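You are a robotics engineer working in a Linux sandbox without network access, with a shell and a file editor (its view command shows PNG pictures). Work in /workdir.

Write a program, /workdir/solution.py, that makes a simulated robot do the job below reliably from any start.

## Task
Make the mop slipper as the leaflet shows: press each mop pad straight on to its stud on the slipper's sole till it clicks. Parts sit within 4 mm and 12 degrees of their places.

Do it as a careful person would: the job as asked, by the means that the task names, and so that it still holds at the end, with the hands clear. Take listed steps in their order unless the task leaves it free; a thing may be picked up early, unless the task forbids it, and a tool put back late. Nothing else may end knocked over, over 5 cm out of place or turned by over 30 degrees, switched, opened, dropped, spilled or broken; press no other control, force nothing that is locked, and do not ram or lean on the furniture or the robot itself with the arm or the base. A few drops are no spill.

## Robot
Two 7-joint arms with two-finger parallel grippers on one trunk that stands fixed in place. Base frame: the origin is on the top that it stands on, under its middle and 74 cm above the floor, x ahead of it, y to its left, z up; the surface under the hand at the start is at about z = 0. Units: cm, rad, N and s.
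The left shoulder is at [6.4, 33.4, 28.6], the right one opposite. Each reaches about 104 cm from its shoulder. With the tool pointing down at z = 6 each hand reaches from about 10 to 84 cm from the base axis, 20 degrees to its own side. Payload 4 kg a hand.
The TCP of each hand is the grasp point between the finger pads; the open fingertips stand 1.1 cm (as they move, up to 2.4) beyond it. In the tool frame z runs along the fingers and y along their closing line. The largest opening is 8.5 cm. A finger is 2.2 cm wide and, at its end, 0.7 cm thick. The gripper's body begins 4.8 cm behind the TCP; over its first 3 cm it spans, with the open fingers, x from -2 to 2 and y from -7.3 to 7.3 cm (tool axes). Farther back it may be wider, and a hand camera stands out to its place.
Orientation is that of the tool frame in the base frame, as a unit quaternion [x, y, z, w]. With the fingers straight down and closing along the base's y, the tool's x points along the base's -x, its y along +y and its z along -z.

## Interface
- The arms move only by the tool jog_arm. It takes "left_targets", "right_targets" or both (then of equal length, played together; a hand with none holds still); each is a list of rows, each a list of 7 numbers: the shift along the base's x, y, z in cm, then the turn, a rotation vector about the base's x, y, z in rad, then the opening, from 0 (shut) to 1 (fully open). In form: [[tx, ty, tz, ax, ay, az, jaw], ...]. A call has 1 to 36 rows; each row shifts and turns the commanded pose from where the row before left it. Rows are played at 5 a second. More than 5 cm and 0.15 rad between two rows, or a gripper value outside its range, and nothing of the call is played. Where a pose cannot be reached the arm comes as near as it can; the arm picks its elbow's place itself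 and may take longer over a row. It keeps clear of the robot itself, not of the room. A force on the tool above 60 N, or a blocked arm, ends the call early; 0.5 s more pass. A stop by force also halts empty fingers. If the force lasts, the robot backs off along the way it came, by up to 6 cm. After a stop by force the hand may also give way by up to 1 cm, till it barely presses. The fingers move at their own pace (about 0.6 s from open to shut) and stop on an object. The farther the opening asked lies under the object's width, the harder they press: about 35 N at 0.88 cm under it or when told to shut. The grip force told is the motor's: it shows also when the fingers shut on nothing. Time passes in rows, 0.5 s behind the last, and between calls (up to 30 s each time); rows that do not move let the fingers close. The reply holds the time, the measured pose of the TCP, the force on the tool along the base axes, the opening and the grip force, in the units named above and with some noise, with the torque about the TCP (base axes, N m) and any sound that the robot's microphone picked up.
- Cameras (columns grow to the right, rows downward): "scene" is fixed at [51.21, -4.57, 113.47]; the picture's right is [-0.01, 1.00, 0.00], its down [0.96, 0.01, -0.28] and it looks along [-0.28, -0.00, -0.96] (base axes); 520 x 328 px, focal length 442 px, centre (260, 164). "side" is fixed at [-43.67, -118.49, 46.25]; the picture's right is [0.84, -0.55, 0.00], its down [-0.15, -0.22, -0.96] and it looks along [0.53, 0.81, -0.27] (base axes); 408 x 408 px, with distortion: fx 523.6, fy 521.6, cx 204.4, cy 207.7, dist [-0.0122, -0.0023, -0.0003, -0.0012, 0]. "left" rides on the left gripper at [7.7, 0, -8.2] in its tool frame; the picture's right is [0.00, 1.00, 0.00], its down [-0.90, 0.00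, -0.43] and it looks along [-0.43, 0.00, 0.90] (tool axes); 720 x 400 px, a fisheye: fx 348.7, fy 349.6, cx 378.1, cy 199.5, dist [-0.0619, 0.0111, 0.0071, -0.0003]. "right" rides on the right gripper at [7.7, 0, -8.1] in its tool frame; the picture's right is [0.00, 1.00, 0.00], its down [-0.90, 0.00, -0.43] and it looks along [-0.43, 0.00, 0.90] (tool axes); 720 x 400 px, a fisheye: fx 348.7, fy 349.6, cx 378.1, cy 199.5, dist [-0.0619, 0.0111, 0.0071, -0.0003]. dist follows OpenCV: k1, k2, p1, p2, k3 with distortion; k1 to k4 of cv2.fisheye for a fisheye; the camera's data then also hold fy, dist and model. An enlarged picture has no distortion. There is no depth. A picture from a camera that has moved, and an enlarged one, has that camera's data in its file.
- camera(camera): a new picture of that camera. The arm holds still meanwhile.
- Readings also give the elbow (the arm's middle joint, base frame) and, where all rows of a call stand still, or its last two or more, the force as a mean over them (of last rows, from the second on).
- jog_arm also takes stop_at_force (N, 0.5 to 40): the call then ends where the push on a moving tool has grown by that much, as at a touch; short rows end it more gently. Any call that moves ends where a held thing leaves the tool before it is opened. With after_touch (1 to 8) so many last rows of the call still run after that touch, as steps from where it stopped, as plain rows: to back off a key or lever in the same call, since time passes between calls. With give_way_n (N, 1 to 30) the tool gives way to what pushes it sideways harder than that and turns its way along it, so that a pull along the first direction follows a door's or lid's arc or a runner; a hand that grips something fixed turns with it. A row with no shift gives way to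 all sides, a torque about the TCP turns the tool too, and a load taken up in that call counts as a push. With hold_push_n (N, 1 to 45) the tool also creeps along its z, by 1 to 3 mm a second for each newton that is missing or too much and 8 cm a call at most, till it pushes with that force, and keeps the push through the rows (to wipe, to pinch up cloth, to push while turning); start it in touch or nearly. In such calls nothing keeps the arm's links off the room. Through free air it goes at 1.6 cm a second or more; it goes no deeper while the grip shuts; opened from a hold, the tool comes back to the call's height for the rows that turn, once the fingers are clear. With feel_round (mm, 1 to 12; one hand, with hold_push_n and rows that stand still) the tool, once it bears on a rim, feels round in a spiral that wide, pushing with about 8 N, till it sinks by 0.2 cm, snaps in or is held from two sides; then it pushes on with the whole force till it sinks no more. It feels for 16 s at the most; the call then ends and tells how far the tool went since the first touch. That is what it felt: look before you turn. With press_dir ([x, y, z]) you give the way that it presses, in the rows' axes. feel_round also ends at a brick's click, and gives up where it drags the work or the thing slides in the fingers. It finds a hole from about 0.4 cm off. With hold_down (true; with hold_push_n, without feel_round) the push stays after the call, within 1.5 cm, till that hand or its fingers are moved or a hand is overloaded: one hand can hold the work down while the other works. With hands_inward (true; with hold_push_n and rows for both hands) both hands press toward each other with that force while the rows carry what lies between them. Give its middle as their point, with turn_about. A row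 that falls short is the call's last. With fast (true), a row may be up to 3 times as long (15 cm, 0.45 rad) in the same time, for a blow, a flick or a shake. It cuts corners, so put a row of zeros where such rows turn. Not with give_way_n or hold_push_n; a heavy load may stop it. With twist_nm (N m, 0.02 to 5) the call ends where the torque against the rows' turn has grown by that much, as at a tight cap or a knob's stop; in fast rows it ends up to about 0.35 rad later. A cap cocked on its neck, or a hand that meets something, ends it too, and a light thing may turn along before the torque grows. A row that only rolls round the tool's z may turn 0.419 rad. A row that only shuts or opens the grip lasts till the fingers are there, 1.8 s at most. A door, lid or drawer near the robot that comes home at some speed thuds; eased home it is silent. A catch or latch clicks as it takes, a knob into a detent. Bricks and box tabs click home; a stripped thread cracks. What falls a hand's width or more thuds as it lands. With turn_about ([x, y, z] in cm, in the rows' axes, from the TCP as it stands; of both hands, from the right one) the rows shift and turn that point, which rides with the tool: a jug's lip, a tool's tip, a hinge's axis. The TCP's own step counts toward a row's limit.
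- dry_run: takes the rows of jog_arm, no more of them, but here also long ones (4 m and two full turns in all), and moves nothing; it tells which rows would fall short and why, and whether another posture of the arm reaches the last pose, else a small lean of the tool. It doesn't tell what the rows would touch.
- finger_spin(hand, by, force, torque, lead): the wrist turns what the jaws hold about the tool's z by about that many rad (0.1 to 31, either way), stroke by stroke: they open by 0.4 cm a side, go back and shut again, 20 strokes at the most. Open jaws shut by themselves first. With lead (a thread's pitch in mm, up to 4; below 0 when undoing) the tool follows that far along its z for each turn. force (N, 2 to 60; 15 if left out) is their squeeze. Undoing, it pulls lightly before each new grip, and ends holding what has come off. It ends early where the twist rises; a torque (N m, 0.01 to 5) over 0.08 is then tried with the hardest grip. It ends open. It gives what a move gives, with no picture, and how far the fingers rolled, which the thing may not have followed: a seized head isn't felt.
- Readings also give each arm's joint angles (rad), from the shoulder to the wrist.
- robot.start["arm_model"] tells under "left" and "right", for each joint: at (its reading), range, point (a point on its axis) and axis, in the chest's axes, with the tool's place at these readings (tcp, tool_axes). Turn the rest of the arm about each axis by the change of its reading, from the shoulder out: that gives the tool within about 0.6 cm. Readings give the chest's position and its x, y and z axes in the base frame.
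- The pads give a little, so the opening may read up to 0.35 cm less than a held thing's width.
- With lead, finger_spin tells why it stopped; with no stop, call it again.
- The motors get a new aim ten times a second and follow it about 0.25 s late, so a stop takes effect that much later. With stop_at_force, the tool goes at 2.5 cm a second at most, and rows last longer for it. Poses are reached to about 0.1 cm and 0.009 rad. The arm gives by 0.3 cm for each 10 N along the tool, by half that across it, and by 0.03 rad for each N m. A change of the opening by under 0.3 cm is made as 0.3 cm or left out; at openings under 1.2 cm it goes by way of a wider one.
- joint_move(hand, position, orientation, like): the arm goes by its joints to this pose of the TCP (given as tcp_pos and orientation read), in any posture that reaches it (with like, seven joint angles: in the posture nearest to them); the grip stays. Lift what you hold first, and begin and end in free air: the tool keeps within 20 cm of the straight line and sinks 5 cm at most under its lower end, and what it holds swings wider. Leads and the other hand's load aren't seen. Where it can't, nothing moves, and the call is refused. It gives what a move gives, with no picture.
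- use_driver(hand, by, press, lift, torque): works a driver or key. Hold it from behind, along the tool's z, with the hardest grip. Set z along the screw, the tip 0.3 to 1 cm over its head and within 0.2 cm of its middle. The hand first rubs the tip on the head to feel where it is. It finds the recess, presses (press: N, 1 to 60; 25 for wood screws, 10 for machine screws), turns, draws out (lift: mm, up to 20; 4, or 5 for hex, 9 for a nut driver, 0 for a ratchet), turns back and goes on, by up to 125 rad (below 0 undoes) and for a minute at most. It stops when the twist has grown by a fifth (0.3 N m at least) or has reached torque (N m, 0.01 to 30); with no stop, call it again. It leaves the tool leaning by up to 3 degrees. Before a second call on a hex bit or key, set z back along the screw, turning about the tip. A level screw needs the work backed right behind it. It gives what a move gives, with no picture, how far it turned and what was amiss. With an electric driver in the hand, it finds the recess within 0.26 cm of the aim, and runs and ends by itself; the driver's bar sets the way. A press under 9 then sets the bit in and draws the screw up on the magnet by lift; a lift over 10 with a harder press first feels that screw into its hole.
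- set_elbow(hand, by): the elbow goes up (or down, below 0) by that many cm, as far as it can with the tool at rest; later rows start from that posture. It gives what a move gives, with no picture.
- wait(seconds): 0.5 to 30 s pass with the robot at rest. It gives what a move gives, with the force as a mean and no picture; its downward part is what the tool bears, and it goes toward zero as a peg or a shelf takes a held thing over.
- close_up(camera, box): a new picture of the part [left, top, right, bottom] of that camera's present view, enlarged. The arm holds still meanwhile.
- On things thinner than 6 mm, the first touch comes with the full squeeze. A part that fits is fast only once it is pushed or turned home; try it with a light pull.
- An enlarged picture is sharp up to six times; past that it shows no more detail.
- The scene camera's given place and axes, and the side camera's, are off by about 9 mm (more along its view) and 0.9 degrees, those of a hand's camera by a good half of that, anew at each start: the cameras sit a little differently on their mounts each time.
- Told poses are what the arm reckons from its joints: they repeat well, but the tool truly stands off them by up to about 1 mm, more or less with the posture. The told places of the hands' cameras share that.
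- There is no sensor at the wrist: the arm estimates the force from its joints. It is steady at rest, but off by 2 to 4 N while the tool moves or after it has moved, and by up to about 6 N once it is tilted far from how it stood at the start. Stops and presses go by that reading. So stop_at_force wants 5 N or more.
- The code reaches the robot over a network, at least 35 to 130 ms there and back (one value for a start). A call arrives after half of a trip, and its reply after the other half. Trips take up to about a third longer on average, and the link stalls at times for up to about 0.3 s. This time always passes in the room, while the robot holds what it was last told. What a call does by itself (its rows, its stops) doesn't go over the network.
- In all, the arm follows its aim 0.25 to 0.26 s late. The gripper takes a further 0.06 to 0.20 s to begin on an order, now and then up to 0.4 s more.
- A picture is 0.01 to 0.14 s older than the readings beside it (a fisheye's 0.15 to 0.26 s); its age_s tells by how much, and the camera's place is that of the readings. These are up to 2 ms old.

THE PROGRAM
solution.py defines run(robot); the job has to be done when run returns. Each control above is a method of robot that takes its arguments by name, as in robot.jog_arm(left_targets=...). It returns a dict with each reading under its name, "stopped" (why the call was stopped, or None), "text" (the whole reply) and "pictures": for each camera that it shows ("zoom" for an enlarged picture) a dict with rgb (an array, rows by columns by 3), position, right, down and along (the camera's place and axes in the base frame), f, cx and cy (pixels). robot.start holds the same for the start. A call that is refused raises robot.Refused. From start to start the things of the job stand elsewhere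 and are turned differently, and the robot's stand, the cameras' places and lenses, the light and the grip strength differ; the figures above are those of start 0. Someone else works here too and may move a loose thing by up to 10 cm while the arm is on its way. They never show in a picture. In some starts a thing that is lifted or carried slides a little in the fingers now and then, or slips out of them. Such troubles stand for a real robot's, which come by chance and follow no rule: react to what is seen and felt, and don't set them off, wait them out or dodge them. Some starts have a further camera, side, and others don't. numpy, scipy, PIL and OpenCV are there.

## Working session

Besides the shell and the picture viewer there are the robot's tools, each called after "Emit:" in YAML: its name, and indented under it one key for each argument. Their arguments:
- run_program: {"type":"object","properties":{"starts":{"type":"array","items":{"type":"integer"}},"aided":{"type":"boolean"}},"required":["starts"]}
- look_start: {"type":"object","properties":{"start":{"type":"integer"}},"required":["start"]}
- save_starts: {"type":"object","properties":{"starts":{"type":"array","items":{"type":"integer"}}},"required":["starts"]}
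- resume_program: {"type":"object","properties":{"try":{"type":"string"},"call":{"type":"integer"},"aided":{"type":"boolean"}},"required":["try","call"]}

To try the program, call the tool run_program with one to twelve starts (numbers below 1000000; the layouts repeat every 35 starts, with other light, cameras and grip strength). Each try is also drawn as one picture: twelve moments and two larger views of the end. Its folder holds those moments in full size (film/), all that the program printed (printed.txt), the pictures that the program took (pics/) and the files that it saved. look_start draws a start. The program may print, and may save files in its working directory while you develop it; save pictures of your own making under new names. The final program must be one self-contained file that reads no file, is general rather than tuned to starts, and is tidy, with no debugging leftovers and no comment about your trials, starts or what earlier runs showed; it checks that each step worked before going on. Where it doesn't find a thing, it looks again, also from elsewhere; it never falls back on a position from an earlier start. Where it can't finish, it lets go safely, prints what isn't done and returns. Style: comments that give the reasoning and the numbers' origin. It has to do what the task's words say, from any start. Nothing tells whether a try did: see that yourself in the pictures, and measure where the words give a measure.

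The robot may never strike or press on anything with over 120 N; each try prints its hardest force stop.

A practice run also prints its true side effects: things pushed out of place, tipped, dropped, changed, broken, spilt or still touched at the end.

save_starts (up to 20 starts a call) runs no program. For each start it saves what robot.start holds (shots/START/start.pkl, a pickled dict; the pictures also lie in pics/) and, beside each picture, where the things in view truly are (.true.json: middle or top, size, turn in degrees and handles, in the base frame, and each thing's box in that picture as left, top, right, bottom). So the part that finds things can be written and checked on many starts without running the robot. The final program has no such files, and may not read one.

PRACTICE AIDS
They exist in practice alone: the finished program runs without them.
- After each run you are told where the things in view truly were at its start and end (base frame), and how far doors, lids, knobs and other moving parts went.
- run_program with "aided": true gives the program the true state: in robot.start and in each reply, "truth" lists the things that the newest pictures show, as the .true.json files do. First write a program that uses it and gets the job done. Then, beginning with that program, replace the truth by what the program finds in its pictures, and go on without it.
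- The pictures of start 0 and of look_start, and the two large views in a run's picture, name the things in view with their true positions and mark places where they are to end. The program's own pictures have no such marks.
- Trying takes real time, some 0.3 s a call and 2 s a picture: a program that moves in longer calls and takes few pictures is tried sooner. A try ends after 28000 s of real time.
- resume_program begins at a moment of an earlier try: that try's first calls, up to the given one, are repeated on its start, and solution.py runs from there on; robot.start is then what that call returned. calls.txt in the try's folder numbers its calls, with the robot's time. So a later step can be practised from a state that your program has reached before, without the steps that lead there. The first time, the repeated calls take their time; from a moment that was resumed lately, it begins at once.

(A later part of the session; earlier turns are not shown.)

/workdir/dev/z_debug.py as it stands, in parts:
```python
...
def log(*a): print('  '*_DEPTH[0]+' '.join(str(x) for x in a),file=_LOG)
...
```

```bash
cd /workdir; wc runs/012_start0/log.txt; cat runs/012_start0/printed.txt | head; cut -c1-230 runs/012_start0/log.txt | head -190
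```

```text
  564  8125 46536 runs/012_start0/log.txt
#1 jog l 1.0 [45.92, -1.96, 41.96] F [0.4, 1.7, 0.0] w 8.52 0.0  
#2 jog r 2.0 [37.36, -50.27, 41.99] F [0.2, -0.4, -2.5] w 8.52 0.1  
#3 joi l 5.0 [48.48, 46.78, 45.11] F [0.8, -1.4, 1.0] w 8.52 0.1  
#4 joi l 7.8 [11.91, 68.02, 45.94] F [-1.2, 3.2, 2.6] w 8.52 0.1  
#5 joi r 10.5 [11.92, -68.01, 46.05] F [0.6, -0.1, -1.9] w 8.52 0.0  
> find_slipper 
  #6 camera scene  
  < search_slipper ([28.82, -7.15, 4.61], 0.96) 
< find_slipper  
< note_pads None red toe (41.74 -18.81 177.2) b0.65; red square (18.60 3.19 33.7) b0.68; red square (18.67 -38.29 20.0) b0.68; red square (17.73 -54.64 19.0) b0.68; red long (7.69 -4.94 167.5) b0.69; teal square (40.70 -44.78 45.3
> survey  left
  #7 joi l 14.8 [44.77, 34.32, 42.7] F [-1.8, 0.9, 1.2] w 8.52 0.0  
  #8 joi l 17.9 [16.74, -7.14, 41.67] F [-0.8, 0.9, 2.1] w 8.52 0.0  
  #9 jog l 18.9 [16.79, -7.15, 41.65] F [0.7, 1.5, 2.0] w 8.52 0.0  
  #10 close_up left  
  #11 camera left  
  < search_slipper ([29.22, -6.55, 4.61], 0.99) 
  < sight_studs keys[0, 1, 2, 3, 4, 5, 6, 7, 8] 
  < calibrate ([29.71, -6.46, 4.61], 0.33) 
  #12 joi l 23.3 [29.79, -8.11, 43.79] F [-2.4, 1.2, 0.8] w 8.52 0.1  
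  #13 jog l 24.3 [29.76, -8.12, 43.76] F [-2.7, 1.3, 1.0] w 8.52 0.1  
  #14 close_up left  
  #15 camera left  
  < search_slipper ([29.91, -6.66, 4.61], 0.98) 
  < sight_studs keys[0, 1, 2, 3, 4, 5, 6, 7, 8] 
  < calibrate ([29.82, -6.49, 4.61], 0.28) 
  #16 joi l 29.3 [41.87, -6.5, 41.65] F [0.2, 0.5, 2.3] w 8.52 0.1  
  #17 jog l 30.3 [41.87, -6.49, 41.65] F [0.2, 0.6, 2.2] w 8.52 0.1  
  #18 close_up left  
  #19 camera left  
  < search_slipper ([29.62, -6.49, 4.61], 0.97) 
  < sight_studs keys[0, 1, 2, 3, 4, 5, 6, 7, 8] 
  < calibrate ([29.83, -6.5, 4.61], 0.25) 
  < find_leaflet ([50.5, -9.5, 4.61], 0.96) 
  < map_table None [50.5, -9.5, 4.61]
  #20 joi l 34.9 [32.09, -7.83, 21.82] F [-0.4, -0.5, 1.1] w 8.52 0.1  
  #21 jog l 35.9 [32.12, -7.8, 21.77] F [-0.3, -0.6, 1.1] w 8.52 0.1  
  #22 close_up left  
  < sight_studs keys[0, 1, 2, 3, 4, 5, 6, 7, 8] 
  < calibrate ([29.82, -6.5, 4.61], 0.25) 
  < note_pads None red toe (42.75 -18.22 179.9) b0.22; red square (18.85 -53.85 26.5) b0.29; red square (19.80 -37.65 22.8) b0.21; red square (19.78 3.90 33.7) b0.16; red long (8.62 -4.19 167.0) b0.15; teal square (41.84 -44.13 45
  < note_pads None red square (18.85 -53.85 26.5) b0.29; red square (19.80 -37.65 22.8) b0.21; teal square (41.84 -44.13 45.9) b0.26; teal square (36.15 37.14 46.2) b0.29; teal heel (26.54 36.05 38.7) b0.28; red square (19.71 3.97
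  < note_pads None red square (19.71 3.97 34.1) b0.17; red long (8.69 -4.10 167.8) b0.25; red square (18.78 -53.65 21.3) b0.31; red square (19.80 -37.54 22.4) b0.23; red toe (42.81 -18.07 177.8) b0.15; teal square (18.32 -25.41 33
< survey True 
> survey  right
  #23 joi l 41.0 [45.7, 1.09, 31.27] F [-2.2, 1.9, -0.2] w 8.52 0.0  
  #24 joi l 45.0 [47.17, 48.19, 39.11] F [-0.8, 1.4, 2.8] w 8.52 0.0  
  #25 joi l 48.9 [11.93, 68.04, 46.02] F [-0.5, 2.0, 1.0] w 8.52 0.1  
  #26 joi r 51.5 [37.3, -48.73, 43.28] F [0.0, 0.5, -2.6] w 8.52 0.0  
  #27 joi r 53.8 [35.87, -16.95, 41.67] F [0.7, -0.5, -2.4] w 8.52 0.0  
  #28 jog r 54.8 [35.86, -16.95, 41.67] F [0.7, -0.5, -2.4] w 8.52 0.1  
  #29 close_up right  
  #30 camera right  
  < search_slipper ([29.42, -6.7, 4.61], 0.97) 
  < sight_studs keys[0, 1, 2, 3, 4, 5, 6, 7, 8] 
  < calibrate ([29.63, -6.53, 4.61], 0.06) 
  #31 joi r 59.6 [40.08, -0.44, 41.64] F [-0.2, -2.0, -2.3] w 8.52 0.1  
  #32 jog r 60.6 [40.09, -0.46, 41.64] F [-0.2, -2.1, -2.2] w 8.52 0.0  
  #33 close_up right  
  #34 camera right  
  < search_slipper ([29.83, -6.73, 4.61], 0.97) 
  < sight_studs keys[0, 1, 2, 3, 4, 5, 6, 7, 8] 
  < calibrate ([29.74, -6.52, 4.61], 0.07) 
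  #35 joi r 65.1 [23.68, 3.94, 41.61] F [0.8, -0.1, -1.7] w 8.52 0.2  
  #36 jog r 66.1 [23.7, 3.94, 41.6] F [0.8, -0.1, -1.7] w 8.52 0.1  
  #37 close_up right  
  #38 camera right  
  < search_slipper ([29.74, -6.72, 4.61], 0.98) 
  < sight_studs keys[0, 1, 2, 3, 4, 5, 6, 7, 8] 
  < calibrate ([29.74, -6.53, 4.61], 0.08) 
  < find_leaflet ([50.5, -10.5, 4.61], 0.99) 
  < map_table None [50.5, -10.5, 4.61]
  #39 joi r 70.4 [28.44, -4.28, 21.79] F [0.9, 0.2, -1.5] w 8.52 0.1  
  #40 jog r 71.4 [28.42, -4.24, 21.81] F [0.9, 0.2, -1.6] w 8.52 0.0  
  #41 close_up right  
  < sight_studs keys[0, 1, 2, 3, 4, 5, 6, 7, 8] 
  < calibrate ([29.74, -6.52, 4.61], 0.21) 
  < note_pads None red square (18.78 -53.65 21.3) b0.31; teal square (36.18 37.31 48.6) b0.27; teal square (41.75 -44.00 43.0) b0.24; red square (19.65 3.96 34.8) b0.21; red long (8.58 -4.16 167.1) b0.21; red toe (42.71 -18.10 178
  < note_pads None red square (18.78 -53.65 21.3) b0.31; red square (19.49 -37.59 23.5) b0.18; red long (8.51 -4.10 166.4) b0.23; red square (19.55 3.97 36.5) b0.18; red toe (42.65 -18.11 178.0) b0.17; teal square (18.05 -25.47 32
  < note_pads None red square (18.78 -53.65 21.3) b0.31; red square (19.49 -37.59 23.5) b0.18; teal heel (26.51 36.13 37.4) b0.24; teal square (36.09 37.18 49.6) b0.22; red toe (42.60 -18.19 178.3) b0.22; red long (8.56 -4.32 166.
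< survey True 
> fit_pad  0
  < mounting_grasp None 
  < fetching_grasp G[right teal heel (26.51 36.13 37.4) b0.24 turn 270 tilt -0.30 FETCH c2.3] 
  > pick  G[right teal heel (26.51 36.13 37.4) b0.24 turn 270 tilt -0.30 FETCH c2.3]
    #42 jog r 75.7 [28.43, -4.24, 21.8] F [0.0, 1.0, -1.8] w 5.4 0.0  
    #43 joi r 79.0 [28.16, 33.56, 11.99] F [-0.1, 1.3, -2.5] w 5.4 0.1  
    #44 jog r 80.1 [28.23, 33.57, 12.05] F [-0.9, 1.7, -3.4] w 5.44 0.1  
    #45 close_up right  
    < note_pads None red square (18.78 -53.65 21.3) b0.31; red square (19.49 -37.59 23.5) b0.18; teal square (36.09 37.18 49.6) b0.22; red toe (42.60 -18.19 178.3) b0.22; red long (8.56 -4.32 166.8) b0.16; red square (19.60 3.75 3
    #46 jog r 81.2 [28.23, 33.57, 12.05] F [-0.9, 1.7, -3.4] w 5.44 0.0  
    #47 jog r 85.5 [26.71, 35.65, 3.46] F [0.0, -0.9, -2.6] w 5.4 0.0  
    #48 jog r 87.3 [26.73, 35.64, 3.5] F [0.1, -0.5, -2.9] w 3.52 34.6  
    #49 jog r 88.3 [26.73, 35.65, 3.5] F [0.1, -0.5, -3.0] w 3.52 34.8  
    #50 close_up right  
    < measure_hold H[turn -89.9 socket [-0.54  0.14  3.5 ]] 
    #51 jog r 90.6 [28.34, 33.61, 12.15] F [-0.2, 0.3, -4.2] w 3.52 34.7  
  < pick True 
  > set_down  right 0
    < mounting_grasp G[right teal heel (30.00 20.00 60.0) b0.30 turn 270 tilt 0.00 mount c5.1] 
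    #52 joi r 92.9 [32.7, 18.24, 12.09] F [-1.1, -0.1, -3.5] w 3.52 34.7  
    #53 jog r 98.1 [30.32, 19.72, 3.57] F [-1.3, -1.2, -3.0] w 3.52 34.1  
    #54 jog r 99.7 [30.33, 19.71, 3.57] F [-1.3, -1.2, -2.8] w 5.0 0.0  
    #55 jog r 101.5 [32.68, 18.37, 12.21] F [-2.3, 2.8, -2.4] w 5.0 0.1  
  < set_down True 
  < mounting_grasp G[right teal heel (30.00 20.00 60.0) b0.30 turn 270 tilt 0.00 mount c5.1] 
  > pick  G[right teal heel (30.00 20.00 60.0) b0.30 turn 270 tilt 0.00 mount c5.1]
    #56 jog r 103.0 [32.68, 18.38, 12.19] F [-2.3, 2.8, -2.4] w 5.4 0.1  
    #57 joi r 104.6 [29.89, 19.83, 13.08] F [-1.0, -1.0, -3.6] w 5.4 0.0  
    #58 jog r 105.6 [29.87, 19.83, 13.08] F [-1.3, -0.5, -3.5] w 5.4 0.0  
    #59 close_up right  
    < note_pads None red square (18.78 -53.65 21.3) b0.31; red square (19.49 -37.59 23.5) b0.18; teal square (36.09 37.18 49.6) b0.22; red toe (42.60 -18.19 178.3) b0.22; red long (8.56 -4.32 166.8) b0.16; red square (19.60 3.75 3
    #60 jog r 106.8 [29.78, 19.93, 13.05] F [0.2, -0.4, -2.8] w 5.4 0.1  
    #61 jog r 111.2 [29.78, 19.94, 4.05] F [-0.9, 0.4, -3.8] w 5.4 0.0  
    #62 jog r 113.0 [29.79, 19.95, 4.09] F [-0.3, 0.4, -3.7] w 3.56 35.0  
    #63 jog r 114.0 [29.79, 19.95, 4.09] F [-0.3, 0.5, -3.8] w 3.56 34.9  
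    #64 close_up right  
    < fit ([29.83, 20.02, 1.01], -0.09, 0.56) free 0.85
    < measure_hold H[turn -88.8 socket [0.01 0.1  4.18]] 
    #65 jog r 116.1 [29.83, 19.9, 13.22] F [0.1, -1.0, -4.1] w 3.56 34.6  
  < pick True 
  > mount  right 0
    #66 joi r 123.7 [24.4, 5.31, 17.37] F [0.8, 0.6, -2.9] w 3.56 34.6  
    #67 jog r 124.5 [24.4, 5.31, 17.36] F [0.8, 0.6, -2.9] w 3.56 34.3  
    #68 jog r 125.5 [24.4, 5.31, 17.36] F [0.8, 0.6, -2.9] w 3.56 35.4  
    #69 close_up right  [('teal heel', [24.4, 5.3, 14.6], -94.0, 0)]
    < slide 0.02 
    < sight_studs keys[0, 1, 2, 3] 
    < measure_stud [30.91, 4.6, 8.3] [29.75, -6.5, 264.0]
    #70 jog r 126.9 [30.94, 4.71, 17.35] F [-0.5, -0.2, -2.9] w 3.56 34.8  
    #71 jog r 129.3 [30.9, 4.7, 13.52] F [-0.6, -1.8, -2.7] w 3.56 35.0  
    #72 jog r 130.5 [30.91, 4.72, 13.55] F [-0.6, -1.7, -2.8] w 3.56 34.8  
    > press  right
      #73 jog r 132.8 [30.93, 4.79, 12.43] F [0.4, 1.7, -2.2] w 3.56 34.4 ["stopped in row 8 (right hand): the force on the tool changed by as much as was asked; the commanded pose now lies on the row's line, as far along as the t
      #74 jog r 133.8 [30.94, 4.76, 12.42] F [0.4, 2.0, 0.8] w 3.56 34.6  
      #75 jog r 134.8 [30.96, 4.79, 12.41] F [-0.2, 0.4, 5.0] w 3.56 34.7  
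      #76 jog r 135.8 [30.97, 4.8, 12.4] F [-1.1, 0.5, 8.7] w 3.56 35.0  
      #77 jog r 136.8 [30.96, 4.81, 12.39] F [-0.6, -0.3, 12.3] w 3.56 35.2  
      #78 jog r 137.8 [30.94, 4.76, 12.3] F [-2.3, -2.2, 16.0] w 3.56 34.4 ['heard: snap'] 
      #79 jog r 138.6 [30.94, 4.74, 12.31] F [1.0, 3.2, -1.9] w 3.56 34.8  
    < press True 
    #80 jog r 140.2 [30.95, 4.67, 12.27] F [0.8, -0.6, -3.5] w 4.2 0.0  
    #81 jog r 142.4 [30.9, 4.63, 19.43] F [2.0, -0.4, -2.0] w 4.2 0.0  
  < mount True 
< fit_pad None 
> fit_pad  1
  < mounting_grasp None 
  < fetching_grasp G[left red long (8.56 -4.32 166.8) b0.16 turn 90 tilt -0.30 FETCH c4.0] 
  > pick  G[left red long (8.56 -4.32 166.8) b0.16 turn 90 tilt -0.30 FETCH c4.0]
    #82 jog l 144.8 [11.98, 68.04, 45.99] F [-0.8, 2.1, 1.3] w 5.04 0.0  
    #83 joi r 146.9 [48.58, -20.09, 27.73] F [0.9, -0.2, -1.9] w 4.2 0.0  
    #84 joi r 149.3 [40.82, -54.64, 37.28] F [-2.1, -2.2, -2.9] w 4.2 0.1  
    #85 joi r 151.5 [11.93, -67.96, 46.09] F [-0.4, -0.8, -3.5] w 4.2 0.1  
    #86 joi l 154.3 [53.25, 61.67, 47.58] F [1.2, 3.0, 1.5] w 5.04 0.1  
    #87 joi l 156.8 [75.83, 32.84, 55.5] F [-0.9, 1.7, 2.1] w 5.04 0.1  
    #88 joi l 161.0 [55.87, -14.16, 35.97] F [0.3, 1.1, 2.9] w 5.04 0.1  
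    #89 joi l 163.9 [7.82, -7.29, 12.05] F [1.3, 1.0, 0.4] w 5.04 0.0  
    #90 jog l 164.9 [7.85, -7.31, 12.03] F [1.2, 1.0, 0.3] w 5.04 0.0  
    #91 close_up left  [('teal heel', [31.0, 4.8, 9.5], -95.0, 0)]
    < note_pads None red square (18.78 -53.65 21.3) b0.31; red square (19.49 -37.59 23.5) b0.18; teal square (36.09 37.18 49.6) b0.22; red toe (42.60 -18.19 178.3) b0.22; red square (19.60 3.75 34.5) b0.15; teal square (41.59 -44.
    #92 jog l 166.0 [7.99, -7.34, 12.03] F [1.3, 0.4, 0.6] w 5.04 0.1  
    #93 jog l 170.2 [8.47, -4.72, 3.38] F [0.6, 0.6, 2.6] w 5.04 0.0  
    #94 jog l 172.1 [8.47, -4.74, 3.41] F [0.5, 0.5, 2.8] w 3.16 35.4  
    #95 jog l 173.1 [8.47, -4.74, 3.41] F [0.5, 0.6, 2.8] w 3.16 34.8  
    #96 close_up left  [('teal heel', [31.0, 4.8, 9.5], -95.0, 0)]
    < measure_hold H[turn 90.1 socket [-0.51  0.11  3.41]] 
    #97 jog l 175.0 [7.88, -7.32, 12.01] F [0.3, 0.1, 1.2] w 3.16 34.8  
  < pick True 
  > set_down  left 1
    < mounting_grasp G[left red long (12.00 -16.00 120.0) b0.30 turn 90 tilt 0.00 mount c3.9] 
    #98 joi l 177.4 [9.17, -17.48, 11.99] F [-1.1, 0.1, 0.7] w 3.16 34.2  
    #99 jog l 182.8 [11.5, -16.13, 3.47] F [-1.3, 1.4, 3.2] w 3.16 34.6  
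    #100 jog l 184.6 [11.5, -16.12, 3.47] F [-1.4, 1.4, 3.4] w 4.64 0.1  
    #101 jog l 186.4 [9.19, -17.43, 12.13] F [-1.1, 1.6, 0.5] w 4.64 0.1  
  < set_down True 
  < mounting_grasp G[left red long (12.00 -16.00 120.0) b0.30 turn 90 tilt 0.00 mount c3.9] 
  > pick  G[left red long (12.00 -16.00 120.0) b0.30 turn 90 tilt 0.00 mount c3.9]
    #102 jog l 187.8 [9.21, -17.43, 12.1] F [-1.1, 1.8, 0.4] w 5.04 0.1  
    #103 joi l 189.8 [12.01, -16.01, 13.02] F [-1.8, 0.7, 0.1] w 5.04 0.1  
    #104 jog l 190.8 [12.01, -16.01, 13.0] F [-1.8, 0.7, 0.1] w 5.04 0.1  
    #105 close_up left  [('teal heel', [31.0, 4.8, 9.5], -95.0, 0)]
    < note_pads None red square (18.78 -53.65 21.3) b0.31; red square (19.49 -37.59 23.5) b0.18; teal square (36.09 37.18 49.6) b0.22; red toe (42.60 -18.19 178.3) b0.22; red square (19.60 3.75 34.5) b0.15; teal square (41.59 -44.
    #106 jog l 191.8 [11.91, -15.99, 13.0] F [0.3, 0.7, 0.0] w 5.04 0.0  
    #107 jog l 196.2 [11.86, -15.94, 4.12] F [0.0, 0.7, 0.8] w 5.04 0.0  
    #108 jog l 198.1 [11.87, -15.95, 4.15] F [1.2, 0.9, 2.7] w 3.16 34.9  
    #109 jog l 199.0 [11.87, -15.95, 4.15] F [1.0, 1.0, 2.6] w 3.16 35.0  
    #110 close_up left  [('teal heel', [31.0, 4.8, 9.5], -95.0, 0)]
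    < fit ([11.88, -16.06, 2.11], -0.16, 0.90) free 0.86
    < measure_hold H[turn 89.9 socket [-0.04  0.1   4.31]] 
    #111 jog l 201.3 [11.87, -16.01, 13.17] F [0.1, 0.7, 1.0] w 3.16 34.6  
```

View /workdir/runs/012_start0/film.png

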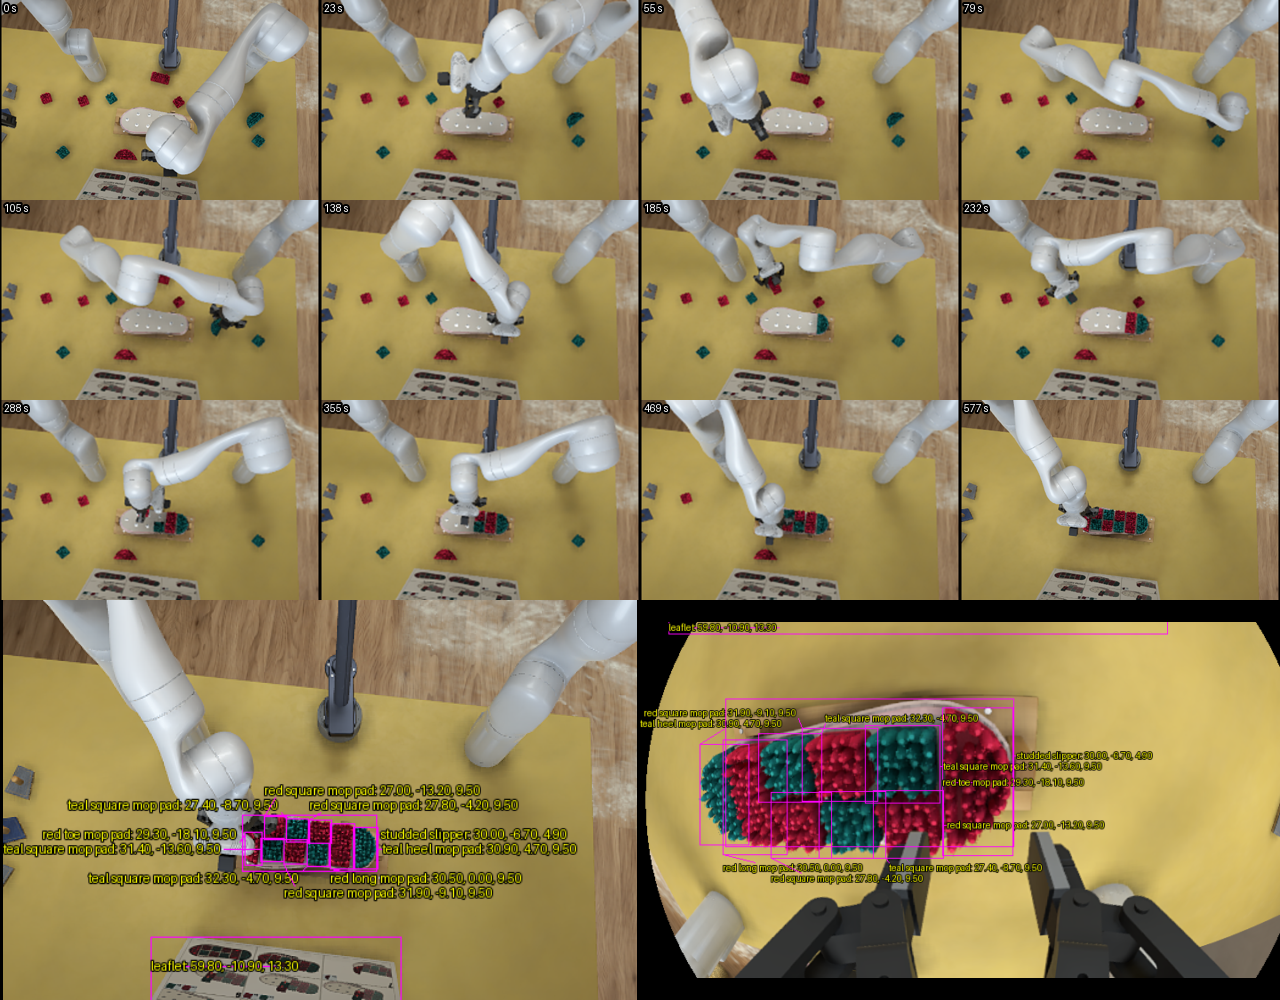

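```bash
cd /workdir; cat > dev/brief.sh <<'E'
#!/bin/bash
# compact view of a log
grep -E "fit_pad|grasp|pick |set_down|< fit|measure_hold|slide|measure_stud|heard|< press|mount |REFUSED|search |survey|Error|reach|blocked|too much|left the|again|check|rescue" /workdir/runs/$1/log.txt | grep -v "> pick\|< fit_pad\|grasp None\|< pick True\|< mount True\|> mount\|< press True\|< set_down True"| cut -c1-${2:-150}
E
chmod +x dev/brief.sh; dev/brief.sh 012_start0 | tail -n +28; cat runs/012_start0/calls.txt | tail -3
```

```text
  < mounting_grasp G[left teal square (18.29 -25.66 34.4) b0.05 turn 180 tilt 0.00 mount c2.8] 
    < fit ([18.17, -25.64, 0.6], -0.05, 0.83) free 0.60
    < measure_hold H[turn -179.7 socket [-0.06  0.05  4.15]] 
    < slide 0.00 
    < measure_stud [32.28, -4.74, 8.3] [29.83, -6.75, 264.92]
      #153 jog l 261.4 [32.3, -4.87, 12.3] F [-0.8, 3.1, 19.7] w 3.16 34.8 ['heard: snap'] 
> fit_pad  3
  < mounting_grasp G[left red square (19.60 3.75 34.5) b0.15 turn 180 tilt 0.00 mount c4.7] 
    < fit ([19.53, 3.62, 0.59], -0.16, 0.83) free 0.57
    < measure_hold H[turn -179.8 socket [-0.11  0.03  4.25]] 
    < slide 0.00 
    < measure_stud [27.84, -4.26, 8.3] [29.85, -6.8, 265.38]
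      #181 jog l 301.2 [27.81, -4.39, 12.27] F [-4.1, 1.0, 14.7] w 3.16 34.9 ['heard: snap'] 
> fit_pad  4
  < fetching_grasp G[left red square (19.67 -37.74 23.6) b0.07 turn 180 tilt 0.30 FETCH c2.2] 
    < measure_hold H[turn 179.9 socket [ 0.69 -0.04  3.44]] 
  > set_down  left 4
    < mounting_grasp G[left red square (12.00 -16.00 -30.0) b0.30 turn 270 tilt 0.00 mount c3.0] 
  < mounting_grasp G[left red square (12.00 -16.00 -30.0) b0.30 turn 180 tilt 0.00 mount c3.0] 
    < fit ([11.88, -15.92, 5.78], -0.03, 0.84) free 0.58
    < measure_hold H[turn 179.9 socket [-0.09  0.02  4.18]] 
    < slide 0.00 
    < measure_stud [31.79, -9.25, 8.3] [29.78, -6.78, 264.11]
      #222 jog l 368.6 [31.7, -9.21, 12.25] F [-6.5, 6.6, 24.7] w 3.16 34.8 ['heard: snap'] 
> fit_pad  5
  < mounting_grasp G[left teal square (36.09 37.18 49.6) b0.22 turn 180 tilt 0.00 mount c4.1] 
    < fit ([36.22, 36.96, 0.83], -0.10, 0.79) free 0.60
    < measure_hold H[turn -179.6 socket [-0.11  0.03  4.23]] 
    < slide 0.00 
    < measure_stud [27.33, -8.78, 8.3] [29.8, -6.78, 264.18]
      #251 jog l 412.6 [27.23, -8.74, 12.31] F [-6.3, 6.2, 22.1] w 3.16 34.7 ['heard: snap'] 
> fit_pad  6
  < mounting_grasp G[right teal square (41.59 -44.26 46.5) b0.36 turn 0 tilt 0.00 mount c3.7] 
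    < fit ([41.73, -43.88, 0.75], -0.12, 0.88) free 0.69
    < measure_hold H[turn -0.2 socket [-0.08 -0.04  4.27]] 
    < slide 0.00 
    < measure_stud [31.33, -13.64, 8.3] [29.76, -6.7, 264.42]
      #283 jog r 466.2 [31.29, -13.63, 12.41] F [-6.8, -0.5, 17.8] w 3.16 34.7 ['heard: snap'] 
> fit_pad  7
  < fetching_grasp G[right red square (18.62 -53.94 21.8) b0.10 turn 0 tilt -0.30 FETCH c2.3] 
    < measure_hold H[turn -0.1 socket [-0.48 -0.02  3.36]] 
  > set_down  right 7
    < mounting_grasp G[right red square (33.00 -34.00 60.0) b0.30 turn 0 tilt 0.00 mount c3.9] 
  < mounting_grasp G[right red square (33.00 -34.00 60.0) b0.30 turn 0 tilt 0.00 mount c3.9] 
    < fit ([32.92, -33.96, 1.02], -0.07, 0.77) free 0.54
    < measure_hold H[turn 1.6 socket [-0.07 -0.02  4.08]] 
    < slide 0.00 
    < measure_stud [26.87, -13.24, 8.3] [29.77, -6.74, 264.42]
      #323 jog r 533.0 [26.9, -13.08, 12.22] F [-5.1, 1.4, 16.8] w 3.16 34.3 ['heard: snap'] 
> fit_pad  8
  < mounting_grasp G[right red toe (42.72 -18.05 178.6) b0.10 turn 270 tilt 0.00 mount c5.1] 
    < fit ([42.62, -18.01, 3.13], -0.14, 0.70) free 0.74
    < measure_hold H[turn -90.8 socket [-0.24 -0.55  4.17]] 
    < slide 0.02 
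    < measure_stud [29.26, -17.49, 8.3] [29.82, -6.69, 264.42]
      #350 jog r 572.4 [29.46, -18.11, 12.21] F [-3.6, -2.7, 18.1] w 3.52 34.4 ['heard: snap'] 
351 573.2 s jog_arm
352 574.8 s jog_arm
353 577.0 s jog_arm
```

Emit:
run_program:
  starts: [1,2,3,4,5,6,7,8,9,10]
  aided: true

```text
start 1: the program ran to its end; ended at 637 s after 435 calls; force stops 0; side effects: none; picture: runs/013_start1/film.png
truly, at the start (base frame, cm): teal heel mop pad middle [21.8, 13.4, 1.3], turned -103.0 degrees; red long mop pad middle [21.3, -11.6, 1.3], turned 163.0 degrees; teal square mop pad middle [46.9, 10.6, 1.3], turned 84.0 degrees; red square mop pad middle [33.7, 14.3, 1.3], turned 139.0 degrees; red square mop pad middle [71.0, 3.1, 1.3], turned 70.0 degrees; teal square mop pad middle [6.3, -15.3, 1.3], turned 11.0 degrees; teal square mop pad middle [57.7, -13.9, 1.3], turned -78.0 degrees; red square mop pad middle [65.5, -11.7, 1.3], turned -72.0 degrees; red toe mop pad middle [77.5, -15.5, 1.3], turned -114.0 degrees; leaflet middle [46.4, 30.8, 13.3], turned 0.0 degrees; studded slipper middle [41.7, -0.7, 4.9], turned -1.0 degrees
truly, at the end (base frame, cm): teal heel mop pad middle [30.5, -0.8, 9.5], turned 1.0 degrees; red long mop pad middle [35.1, -0.8, 9.5], turned 179.0 degrees; teal square mop pad middle [39.7, 1.4, 9.5], turned 88.0 degrees; red square mop pad middle [39.6, -3.1, 9.5], turned 90.0 degrees; red square mop pad middle [48.6, -3.2, 9.5], turned -1.0 degrees; teal square mop pad middle [44.1, -3.1, 9.5], turned 89.0 degrees; teal square mop pad middle [48.7, 1.3, 9.5], turned -91.0 degrees; red square mop pad middle [44.2, 1.4, 9.5], turned -1.0 degrees; red toe mop pad middle [53.3, -0.5, 9.5], turned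 -1.0 degrees; studded slipper middle [41.9, -0.7, 4.9], turned -1.0 degrees; leaflet middle [46.4, 30.8, 13.3], turned 0.0 degrees

start 2: the program ran to its end; ended at 699 s after 422 calls; force stops 0; side effects: none; picture: runs/013_start2/film.png
truly, at the start (base frame, cm): teal heel mop pad middle [11.6, -20.5, 1.3], turned 12.0 degrees; red long mop pad middle [-12.7, 20.5, 1.3], turned 151.0 degrees; teal square mop pad middle [27.6, -44.0, 1.3], turned -11.0 degrees; red square mop pad middle [20.2, 12.4, 1.3], turned -169.0 degrees; red square mop pad middle [54.2, -8.5, 1.3], turned 45.0 degrees; teal square mop pad middle [-0.8, -10.0, 1.3], turned 113.0 degrees; teal square mop pad middle [46.7, -25.9, 1.3], turned -152.0 degrees; red square mop pad middle [39.2, -6.9, 1.3], turned 147.0 degrees; red toe mop pad middle [52.2, -33.3, 1.3], turned -56.0 degrees; grey denim patch middle [63.7, -58.3, 1.9], turned -56.0 degrees; studded slipper middle [23.0, -8.3, 4.9], turned -44.0 degrees; leaflet middle [35.1, 20.2, 13.3], turned -42.0 degrees; cream denim patch middle [72.6, -66.6, 1.9], turned -53.0 degrees; dark denim patch middle [71.7, -50.9, 1.9], turned -22.0 degrees
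truly, at the end (base frame, cm): teal heel mop pad middle [14.8, -0.7, 9.5], turned -41.0 degrees; red long mop pad middle [18.1, -3.9, 9.5], turned 134.0 degrees; teal square mop pad middle [29.5, -11.6, 9.5], turned 45.0 degrees; red square mop pad middle [26.2, -8.5, 9.5], turned 135.0 degrees; red square mop pad middle [26.4, -14.8, 9.5], turned 45.0 degrees; teal square mop pad middle [23.1, -11.7, 9.5], turned 136.0 degrees; teal square mop pad middle [23.0, -5.4, 9.5], turned -134.0 degrees; red square mop pad middle [19.8, -8.6, 9.5], turned 135.0 degrees; red toe mop pad middle [31.6, -16.1, 9.5], turned -46.0 degrees; studded slipper middle [23.1, -8.4, 4.9], turned -44.0 degrees; leaflet middle [35.1, 20.2, 13.3], turned -42.0 degrees

start 3: the program ran to its end; ended at 1802 s after 1213 calls; force stops 0; side effects: none; picture: runs/013_start3/film.png
truly, at the start (base frame, cm): teal heel mop pad middle [43.8, 17.8, 1.3], turned 153.0 degrees; red long mop pad middle [18.5, 47.1, 1.3], turned -45.0 degrees; teal square mop pad middle [39.6, -13.7, 1.3], turned 136.0 degrees; red square mop pad middle [28.1, 41.2, 1.3], turned 109.0 degrees; red square mop pad middle [15.1, -22.4, 1.3], turned 0.0 degrees; teal square mop pad middle [36.7, 46.9, 1.3], turned -100.0 degrees; teal square mop pad middle [29.7, -14.5, 1.3], turned -7.0 degrees; red square mop pad middle [35.6, -42.3, 1.3], turned -90.0 degrees; red toe mop pad middle [44.3, 0.5, 1.3], turned 53.0 degrees; studded slipper middle [31.4, 7.1, 4.9], turned -92.0 degrees; leaflet middle [61.5, 4.9, 13.3], turned -92.0 degrees
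truly, at the end (base frame, cm): teal heel mop pad middle [31.5, 18.3, 9.5], turned -90.0 degrees; red long mop pad middle [31.5, 13.7, 9.5], turned -92.0 degrees; teal square mop pad middle [29.1, 4.7, 9.5], turned 179.0 degrees; red square mop pad middle [29.0, 0.2, 9.6], turned -1.0 degrees; red square mop pad middle [29.2, 9.2, 9.5], turned 89.0 degrees; teal square mop pad middle [33.7, 9.1, 9.5], turned 179.0 degrees; teal square mop pad middle [33.6, 0.1, 9.5], turned -2.0 degrees; red square mop pad middle [33.6, 4.6, 9.5], turned -2.0 degrees; red toe mop pad middle [14.7, 1.5, 1.3], turned -120.0 degrees; studded slipper middle [31.5, 6.9, 4.9], turned -91.0 degrees
Not done: the red toe pad for the stud at (10.8, 0.49) didn't click on

start 4: the program ran to its end; ended at 741 s after 479 calls; force stops 0; side effects: none; picture: runs/013_start4/film.png
truly, at the start (base frame, cm): teal heel mop pad middle [40.3, 29.6, 1.3], turned -171.0 degrees; red long mop pad middle [22.7, 37.9, 1.3], turned 66.0 degrees; teal square mop pad middle [16.7, -35.7, 1.3], turned 20.0 degrees; red square mop pad middle [18.2, 18.2, 1.3], turned -67.0 degrees; red square mop pad middle [11.2, -11.4, 1.3], turned 23.0 degrees; teal square mop pad middle [9.1, -2.0, 1.3], turned -152.0 degrees; teal square mop pad middle [35.8, -56.0, 1.3], turned -80.0 degrees; red square mop pad middle [35.8, -28.8, 1.3], turned -104.0 degrees; red toe mop pad middle [37.7, -17.0, 1.3], turned -131.0 degrees; leaflet middle [57.2, -2.4, 13.3], turned -91.0 degrees; studded slipper middle [25.8, -6.2, 4.9], turned -93.0 degrees; grey denim patch middle [36.3, -71.6, 1.9], turned -113.0 degrees
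truly, at the end (base frame, cm): teal heel mop pad middle [26.2, 5.1, 9.5], turned -93.0 degrees; red long mop pad middle [26.0, 0.4, 9.5], turned 88.0 degrees; teal square mop pad middle [23.3, -8.5, 9.5], turned 87.0 degrees; red square mop pad middle [23.5, -4.0, 9.5], turned -92.0 degrees; red square mop pad middle [23.1, -13.0, 9.5], turned -3.0 degrees; teal square mop pad middle [27.6, -13.2, 9.5], turned 178.0 degrees; teal square mop pad middle [28.0, -4.2, 9.5], turned -2.0 degrees; red square mop pad middle [27.8, -8.7, 9.5], turned -94.0 degrees; red toe mop pad middle [25.6, -17.8, 9.5], turned -93.0 degrees; studded slipper middle [25.8, -6.4, 4.9], turned -93.0 degrees; leaflet middle [57.2, -2.4, 13.3], turned -91.0 degrees

start 5: the program ran to its end; ended at 625 s after 399 calls; force stops 0; side effects: none; picture: runs/013_start5/film.png
truly, at the start (base frame, cm): teal heel mop pad middle [18.2, 42.9, 1.3], turned 153.0 degrees; red long mop pad middle [46.2, 52.4, 1.3], turned 43.0 degrees; teal square mop pad middle [38.7, -28.9, 1.3], turned 135.0 degrees; red square mop pad middle [37.0, 28.3, 1.3], turned 169.0 degrees; red square mop pad middle [16.1, 1.5, 1.3], turned 163.0 degrees; teal square mop pad middle [43.0, 40.1, 1.3], turned 156.0 degrees; teal square mop pad middle [23.3, -17.3, 1.3], turned -78.0 degrees; red square mop pad middle [39.4, -17.4, 1.3], turned -103.0 degrees; red toe mop pad middle [17.2, -32.2, 1.3], turned 153.0 degrees; leaflet middle [57.3, 13.9, 13.3], turned -91.0 degrees; studded slipper middle [28.5, 8.4, 4.9], turned -93.0 degrees; grey denim patch middle [38.6, -57.2, 1.9], turned -113.0 degrees
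truly, at the end (base frame, cm): teal heel mop pad middle [28.9, 19.6, 9.5], turned -92.0 degrees; red long mop pad middle [28.7, 14.9, 9.5], turned -93.0 degrees; teal square mop pad middle [30.3, 1.3, 9.5], turned 176.0 degrees; red square mop pad middle [25.8, 1.6, 9.5], turned 86.0 degrees; red square mop pad middle [26.2, 10.6, 9.5], turned 177.0 degrees; teal square mop pad middle [30.7, 10.3, 9.5], turned 87.0 degrees; teal square mop pad middle [26.0, 6.1, 9.5], turned -94.0 degrees; red square mop pad middle [30.5, 5.8, 9.5], turned -94.0 degrees; red toe mop pad middle [28.3, -3.2, 9.5], turned -93.0 degrees; studded slipper middle [28.5, 8.2, 4.9], turned -93.0 degrees; leaflet middle [57.3, 13.9, 13.3], turned -91.0 degrees

start 6: the program ran to its end; ended at 621 s after 426 calls; force stops 0; side effects: none; picture: runs/013_start6/film.png
truly, at the start (base frame, cm): teal heel mop pad middle [20.3, 16.1, 1.3], turned -70.0 degrees; red long mop pad middle [13.9, -4.2, 1.3], turned -61.0 degrees; teal square mop pad middle [75.5, 15.5, 1.3], turned -14.0 degrees; red square mop pad middle [27.7, -1.2, 1.3], turned 86.0 degrees; red square mop pad middle [74.4, -29.9, 1.3], turned -140.0 degrees; teal square mop pad middle [41.3, 5.4, 1.3], turned 73.0 degrees; teal square mop pad middle [74.4, 0.9, 1.3], turned 114.0 degrees; red square mop pad middle [56.0, -29.7, 1.3], turned 152.0 degrees; red toe mop pad middle [62.8, 7.5, 1.3], turned 20.0 degrees; leaflet middle [49.6, 25.8, 13.3], turned -4.0 degrees; studded slipper middle [48.9, -5.0, 4.9], turned -3.0 degrees
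truly, at the end (base frame, cm): teal heel mop pad middle [37.6, -4.7, 9.5], turned -1.0 degrees; red long mop pad middle [42.3, -4.9, 9.5], turned 178.0 degrees; teal square mop pad middle [51.2, -7.5, 9.5], turned -93.0 degrees; red square mop pad middle [51.4, -3.0, 9.5], turned -3.0 degrees; red square mop pad middle [55.7, -7.7, 9.5], turned -93.0 degrees; teal square mop pad middle [46.8, -2.8, 9.5], turned 87.0 degrees; teal square mop pad middle [55.9, -3.2, 9.5], turned 88.0 degrees; red square mop pad middle [46.7, -7.3, 9.5], turned 177.0 degrees; red toe mop pad middle [60.5, -5.1, 9.5], turned -4.0 degrees; studded slipper middle [49.1, -5.0, 4.9], turned -2.0 degrees; leaflet middle [49.6, 25.8, 13.3], turned -4.0 degrees

start 7: the program ran to its end; ended at 615 s after 396 calls; force stops 0; side effects: none; picture: runs/013_start7/film.png
truly, at the start (base frame, cm): teal heel mop pad middle [14.7, 13.4, 1.3], turned -157.0 degrees; red long mop pad middle [30.8, 50.3, 1.3], turned -139.0 degrees; teal square mop pad middle [58.5, -12.0, 1.3], turned -55.0 degrees; red square mop pad middle [33.8, 28.1, 1.3], turned -113.0 degrees; red square mop pad middle [28.4, -42.9, 1.3], turned 91.0 degrees; teal square mop pad middle [35.2, 38.3, 1.3], turned -44.0 degrees; teal square mop pad middle [28.8, -15.8, 1.3], turned 70.0 degrees; red square mop pad middle [39.4, -14.6, 1.3], turned 97.0 degrees; red toe mop pad middle [18.6, -2.0, 1.3], turned -147.0 degrees; leaflet middle [57.3, 16.7, 13.3], turned -84.0 degrees; studded slipper middle [30.7, 7.0, 4.9], turned -86.0 degrees; grey denim patch middle [49.0, -56.7, 1.9], turned -106.0 degrees; dark denim patch middle [38.0, -57.3, 1.9], turned -64.0 degrees; grey denim patch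 middle [27.1, -57.4, 1.9], turned -98.0 degrees; pale denim patch middle [50.0, -68.3, 1.9], turned -73.0 degrees
truly, at the end (base frame, cm): teal heel mop pad middle [29.8, 18.2, 9.5], turned -86.0 degrees; red long mop pad middle [30.1, 13.6, 9.5], turned 94.0 degrees; teal square mop pad middle [33.3, 0.2, 9.5], turned -87.0 degrees; red square mop pad middle [33.0, 4.7, 9.5], turned -176.0 degrees; red square mop pad middle [28.9, -0.1, 9.5], turned 93.0 degrees; teal square mop pad middle [32.7, 9.2, 9.5], turned -86.0 degrees; teal square mop pad middle [28.5, 4.4, 9.5], turned 94.0 degrees; red square mop pad middle [28.2, 8.9, 9.5], turned 93.0 degrees; red toe mop pad middle [31.9, -4.6, 9.5], turned -88.0 degrees; studded slipper middle [30.8, 6.8, 4.9], turned -86.0 degrees; leaflet middle [57.3, 16.7, 13.3], turned -84.0 degrees

start 8: the program ran to its end; ended at 1014 s after 731 calls; force stops 0; side effects: none; picture: runs/013_start8/film.png
truly, at the start (base frame, cm): teal heel mop pad middle [44.2, 37.9, 1.3], turned 117.0 degrees; red long mop pad middle [42.4, 55.9, 1.3], turned -31.0 degrees; teal square mop pad middle [34.5, -20.4, 1.3], turned 29.0 degrees; red square mop pad middle [21.9, 55.5, 1.3], turned 162.0 degrees; red square mop pad middle [22.9, -17.2, 1.3], turned -169.0 degrees; teal square mop pad middle [35.0, 39.6, 1.3], turned 128.0 degrees; teal square mop pad middle [39.5, -8.7, 1.3], turned -45.0 degrees; red square mop pad middle [28.9, -6.8, 1.3], turned 53.0 degrees; red toe mop pad middle [45.6, 16.1, 1.3], turned 34.0 degrees; studded slipper middle [32.1, 17.6, 4.9], turned -90.0 degrees; leaflet middle [63.3, 11.5, 13.3], turned -93.0 degrees
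truly, at the end (base frame, cm): teal heel mop pad middle [32.0, 28.8, 9.5], turned -88.0 degrees; red long mop pad middle [32.0, 24.1, 9.5], turned -89.0 degrees; teal square mop pad middle [34.5, -20.4, 1.3], turned 29.0 degrees; red square mop pad middle [21.9, 55.5, 1.3], turned 162.0 degrees; red square mop pad middle [22.9, -17.2, 1.3], turned -169.0 degrees; teal square mop pad middle [14.9, 5.1, 1.3], turned 60.0 degrees; teal square mop pad middle [39.5, -8.7, 1.3], turned -45.0 degrees; red square mop pad middle [28.9, -6.8, 1.3], turned 53.0 degrees; red toe mop pad middle [45.6, 16.1, 1.3], turned 34.0 degrees; studded slipper middle [32.2, 17.4, 4.9], turned -90.0 degrees
Not done: the teal square pad for the stud at (-2.25, 2.25) didn't click on

start 9: the program ran to its end; ended at 1099 s after 713 calls; force stops 0; side effects: none; picture: runs/013_start9/film.png
truly, at the start (base frame, cm): teal heel mop pad middle [76.6, -10.5, 1.3], turned -11.0 degrees; red long mop pad middle [100.6, -3.2, 1.3], turned 79.0 degrees; teal square mop pad middle [18.3, 15.5, 1.3], turned 2.0 degrees; red square mop pad middle [62.3, -14.9, 1.3], turned 134.0 degrees; red square mop pad middle [48.6, 21.3, 1.3], turned 53.0 degrees; teal square mop pad middle [71.9, 12.3, 1.3], turned -38.0 degrees; teal square mop pad middle [9.5, 8.9, 1.3], turned 20.0 degrees; red square mop pad middle [18.9, -4.9, 1.3], turned -92.0 degrees; red toe mop pad middle [38.8, -12.6, 1.3], turned -48.0 degrees; studded slipper middle [52.9, 1.0, 4.9], turned 179.0 degrees; leaflet middle [58.2, -29.4, 13.3], turned 179.0 degrees
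truly, at the end (base frame, cm): teal heel mop pad middle [64.2, 1.0, 9.5], turned 180.0 degrees; red long mop pad middle [59.5, 1.1, 9.5], turned 0.0 degrees; teal square mop pad middle [55.0, -1.2, 9.5], turned -91.0 degrees; red square mop pad middle [55.0, 3.3, 9.5], turned 179.0 degrees; red square mop pad middle [50.5, -1.1, 9.5], turned 90.0 degrees; teal square mop pad middle [46.0, -1.1, 9.5], turned -91.0 degrees; teal square mop pad middle [50.5, 3.4, 9.5], turned -1.0 degrees; red square mop pad middle [46.0, 3.4, 9.5], turned -1.0 degrees; red toe mop pad middle [38.5, 16.8, 1.3], turned -150.0 degrees; studded slipper middle [52.7, 1.0, 4.9], turned 180.0 degrees
Not done: the red toe pad for the stud at (10.8, 0.49) didn't click on

start 10: the program ran to its end; ended at 531 s after 340 calls; force stops 0; side effects: none; picture: runs/013_start10/film.png
truly, at the start (base frame, cm): teal heel mop pad middle [40.5, 25.6, 1.3], turned 37.0 degrees; red long mop pad middle [39.2, 45.7, 1.3], turned 16.0 degrees; teal square mop pad middle [30.6, -5.1, 1.3], turned -6.0 degrees; red square mop pad middle [19.9, 39.1, 1.3], turned 115.0 degrees; red square mop pad middle [41.1, -3.4, 1.3], turned 157.0 degrees; teal square mop pad middle [28.5, 53.6, 1.3], turned 23.0 degrees; teal square mop pad middle [33.6, -26.3, 1.3], turned 114.0 degrees; red square mop pad middle [50.1, -9.0, 1.3], turned -43.0 degrees; red toe mop pad middle [42.5, 13.7, 1.3], turned -62.0 degrees; leaflet middle [58.4, 24.4, 13.3], turned -83.0 degrees; studded slipper middle [28.6, 19.5, 4.9], turned -84.0 degrees; grey denim patch middle [49.7, -43.4, 1.9], turned -103.0 degrees; dark denim patch middle [38.7, -44.4, 1.9], turned -62.0 degrees
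truly, at the end (base frame, cm): teal heel mop pad middle [27.2, 30.6, 9.5], turned -82.0 degrees; red long mop pad middle [27.7, 26.0, 9.5], turned -82.0 degrees; teal square mop pad middle [26.4, 16.8, 9.5], turned 6.0 degrees; red square mop pad middle [26.9, 12.3, 9.5], turned 6.0 degrees; red square mop pad middle [25.9, 21.3, 9.5], turned -174.0 degrees; teal square mop pad middle [30.4, 21.8, 9.5], turned -84.0 degrees; teal square mop pad middle [31.4, 12.8, 9.5], turned 96.0 degrees; red square mop pad middle [30.9, 17.3, 9.5], turned 6.0 degrees; red toe mop pad middle [30.2, 8.0, 9.5], turned -83.0 degrees; studded slipper middle [28.6, 19.3, 4.9], turned -84.0 degrees; leaflet middle [58.4, 24.4, 13.3], turned -83.0 degrees
```

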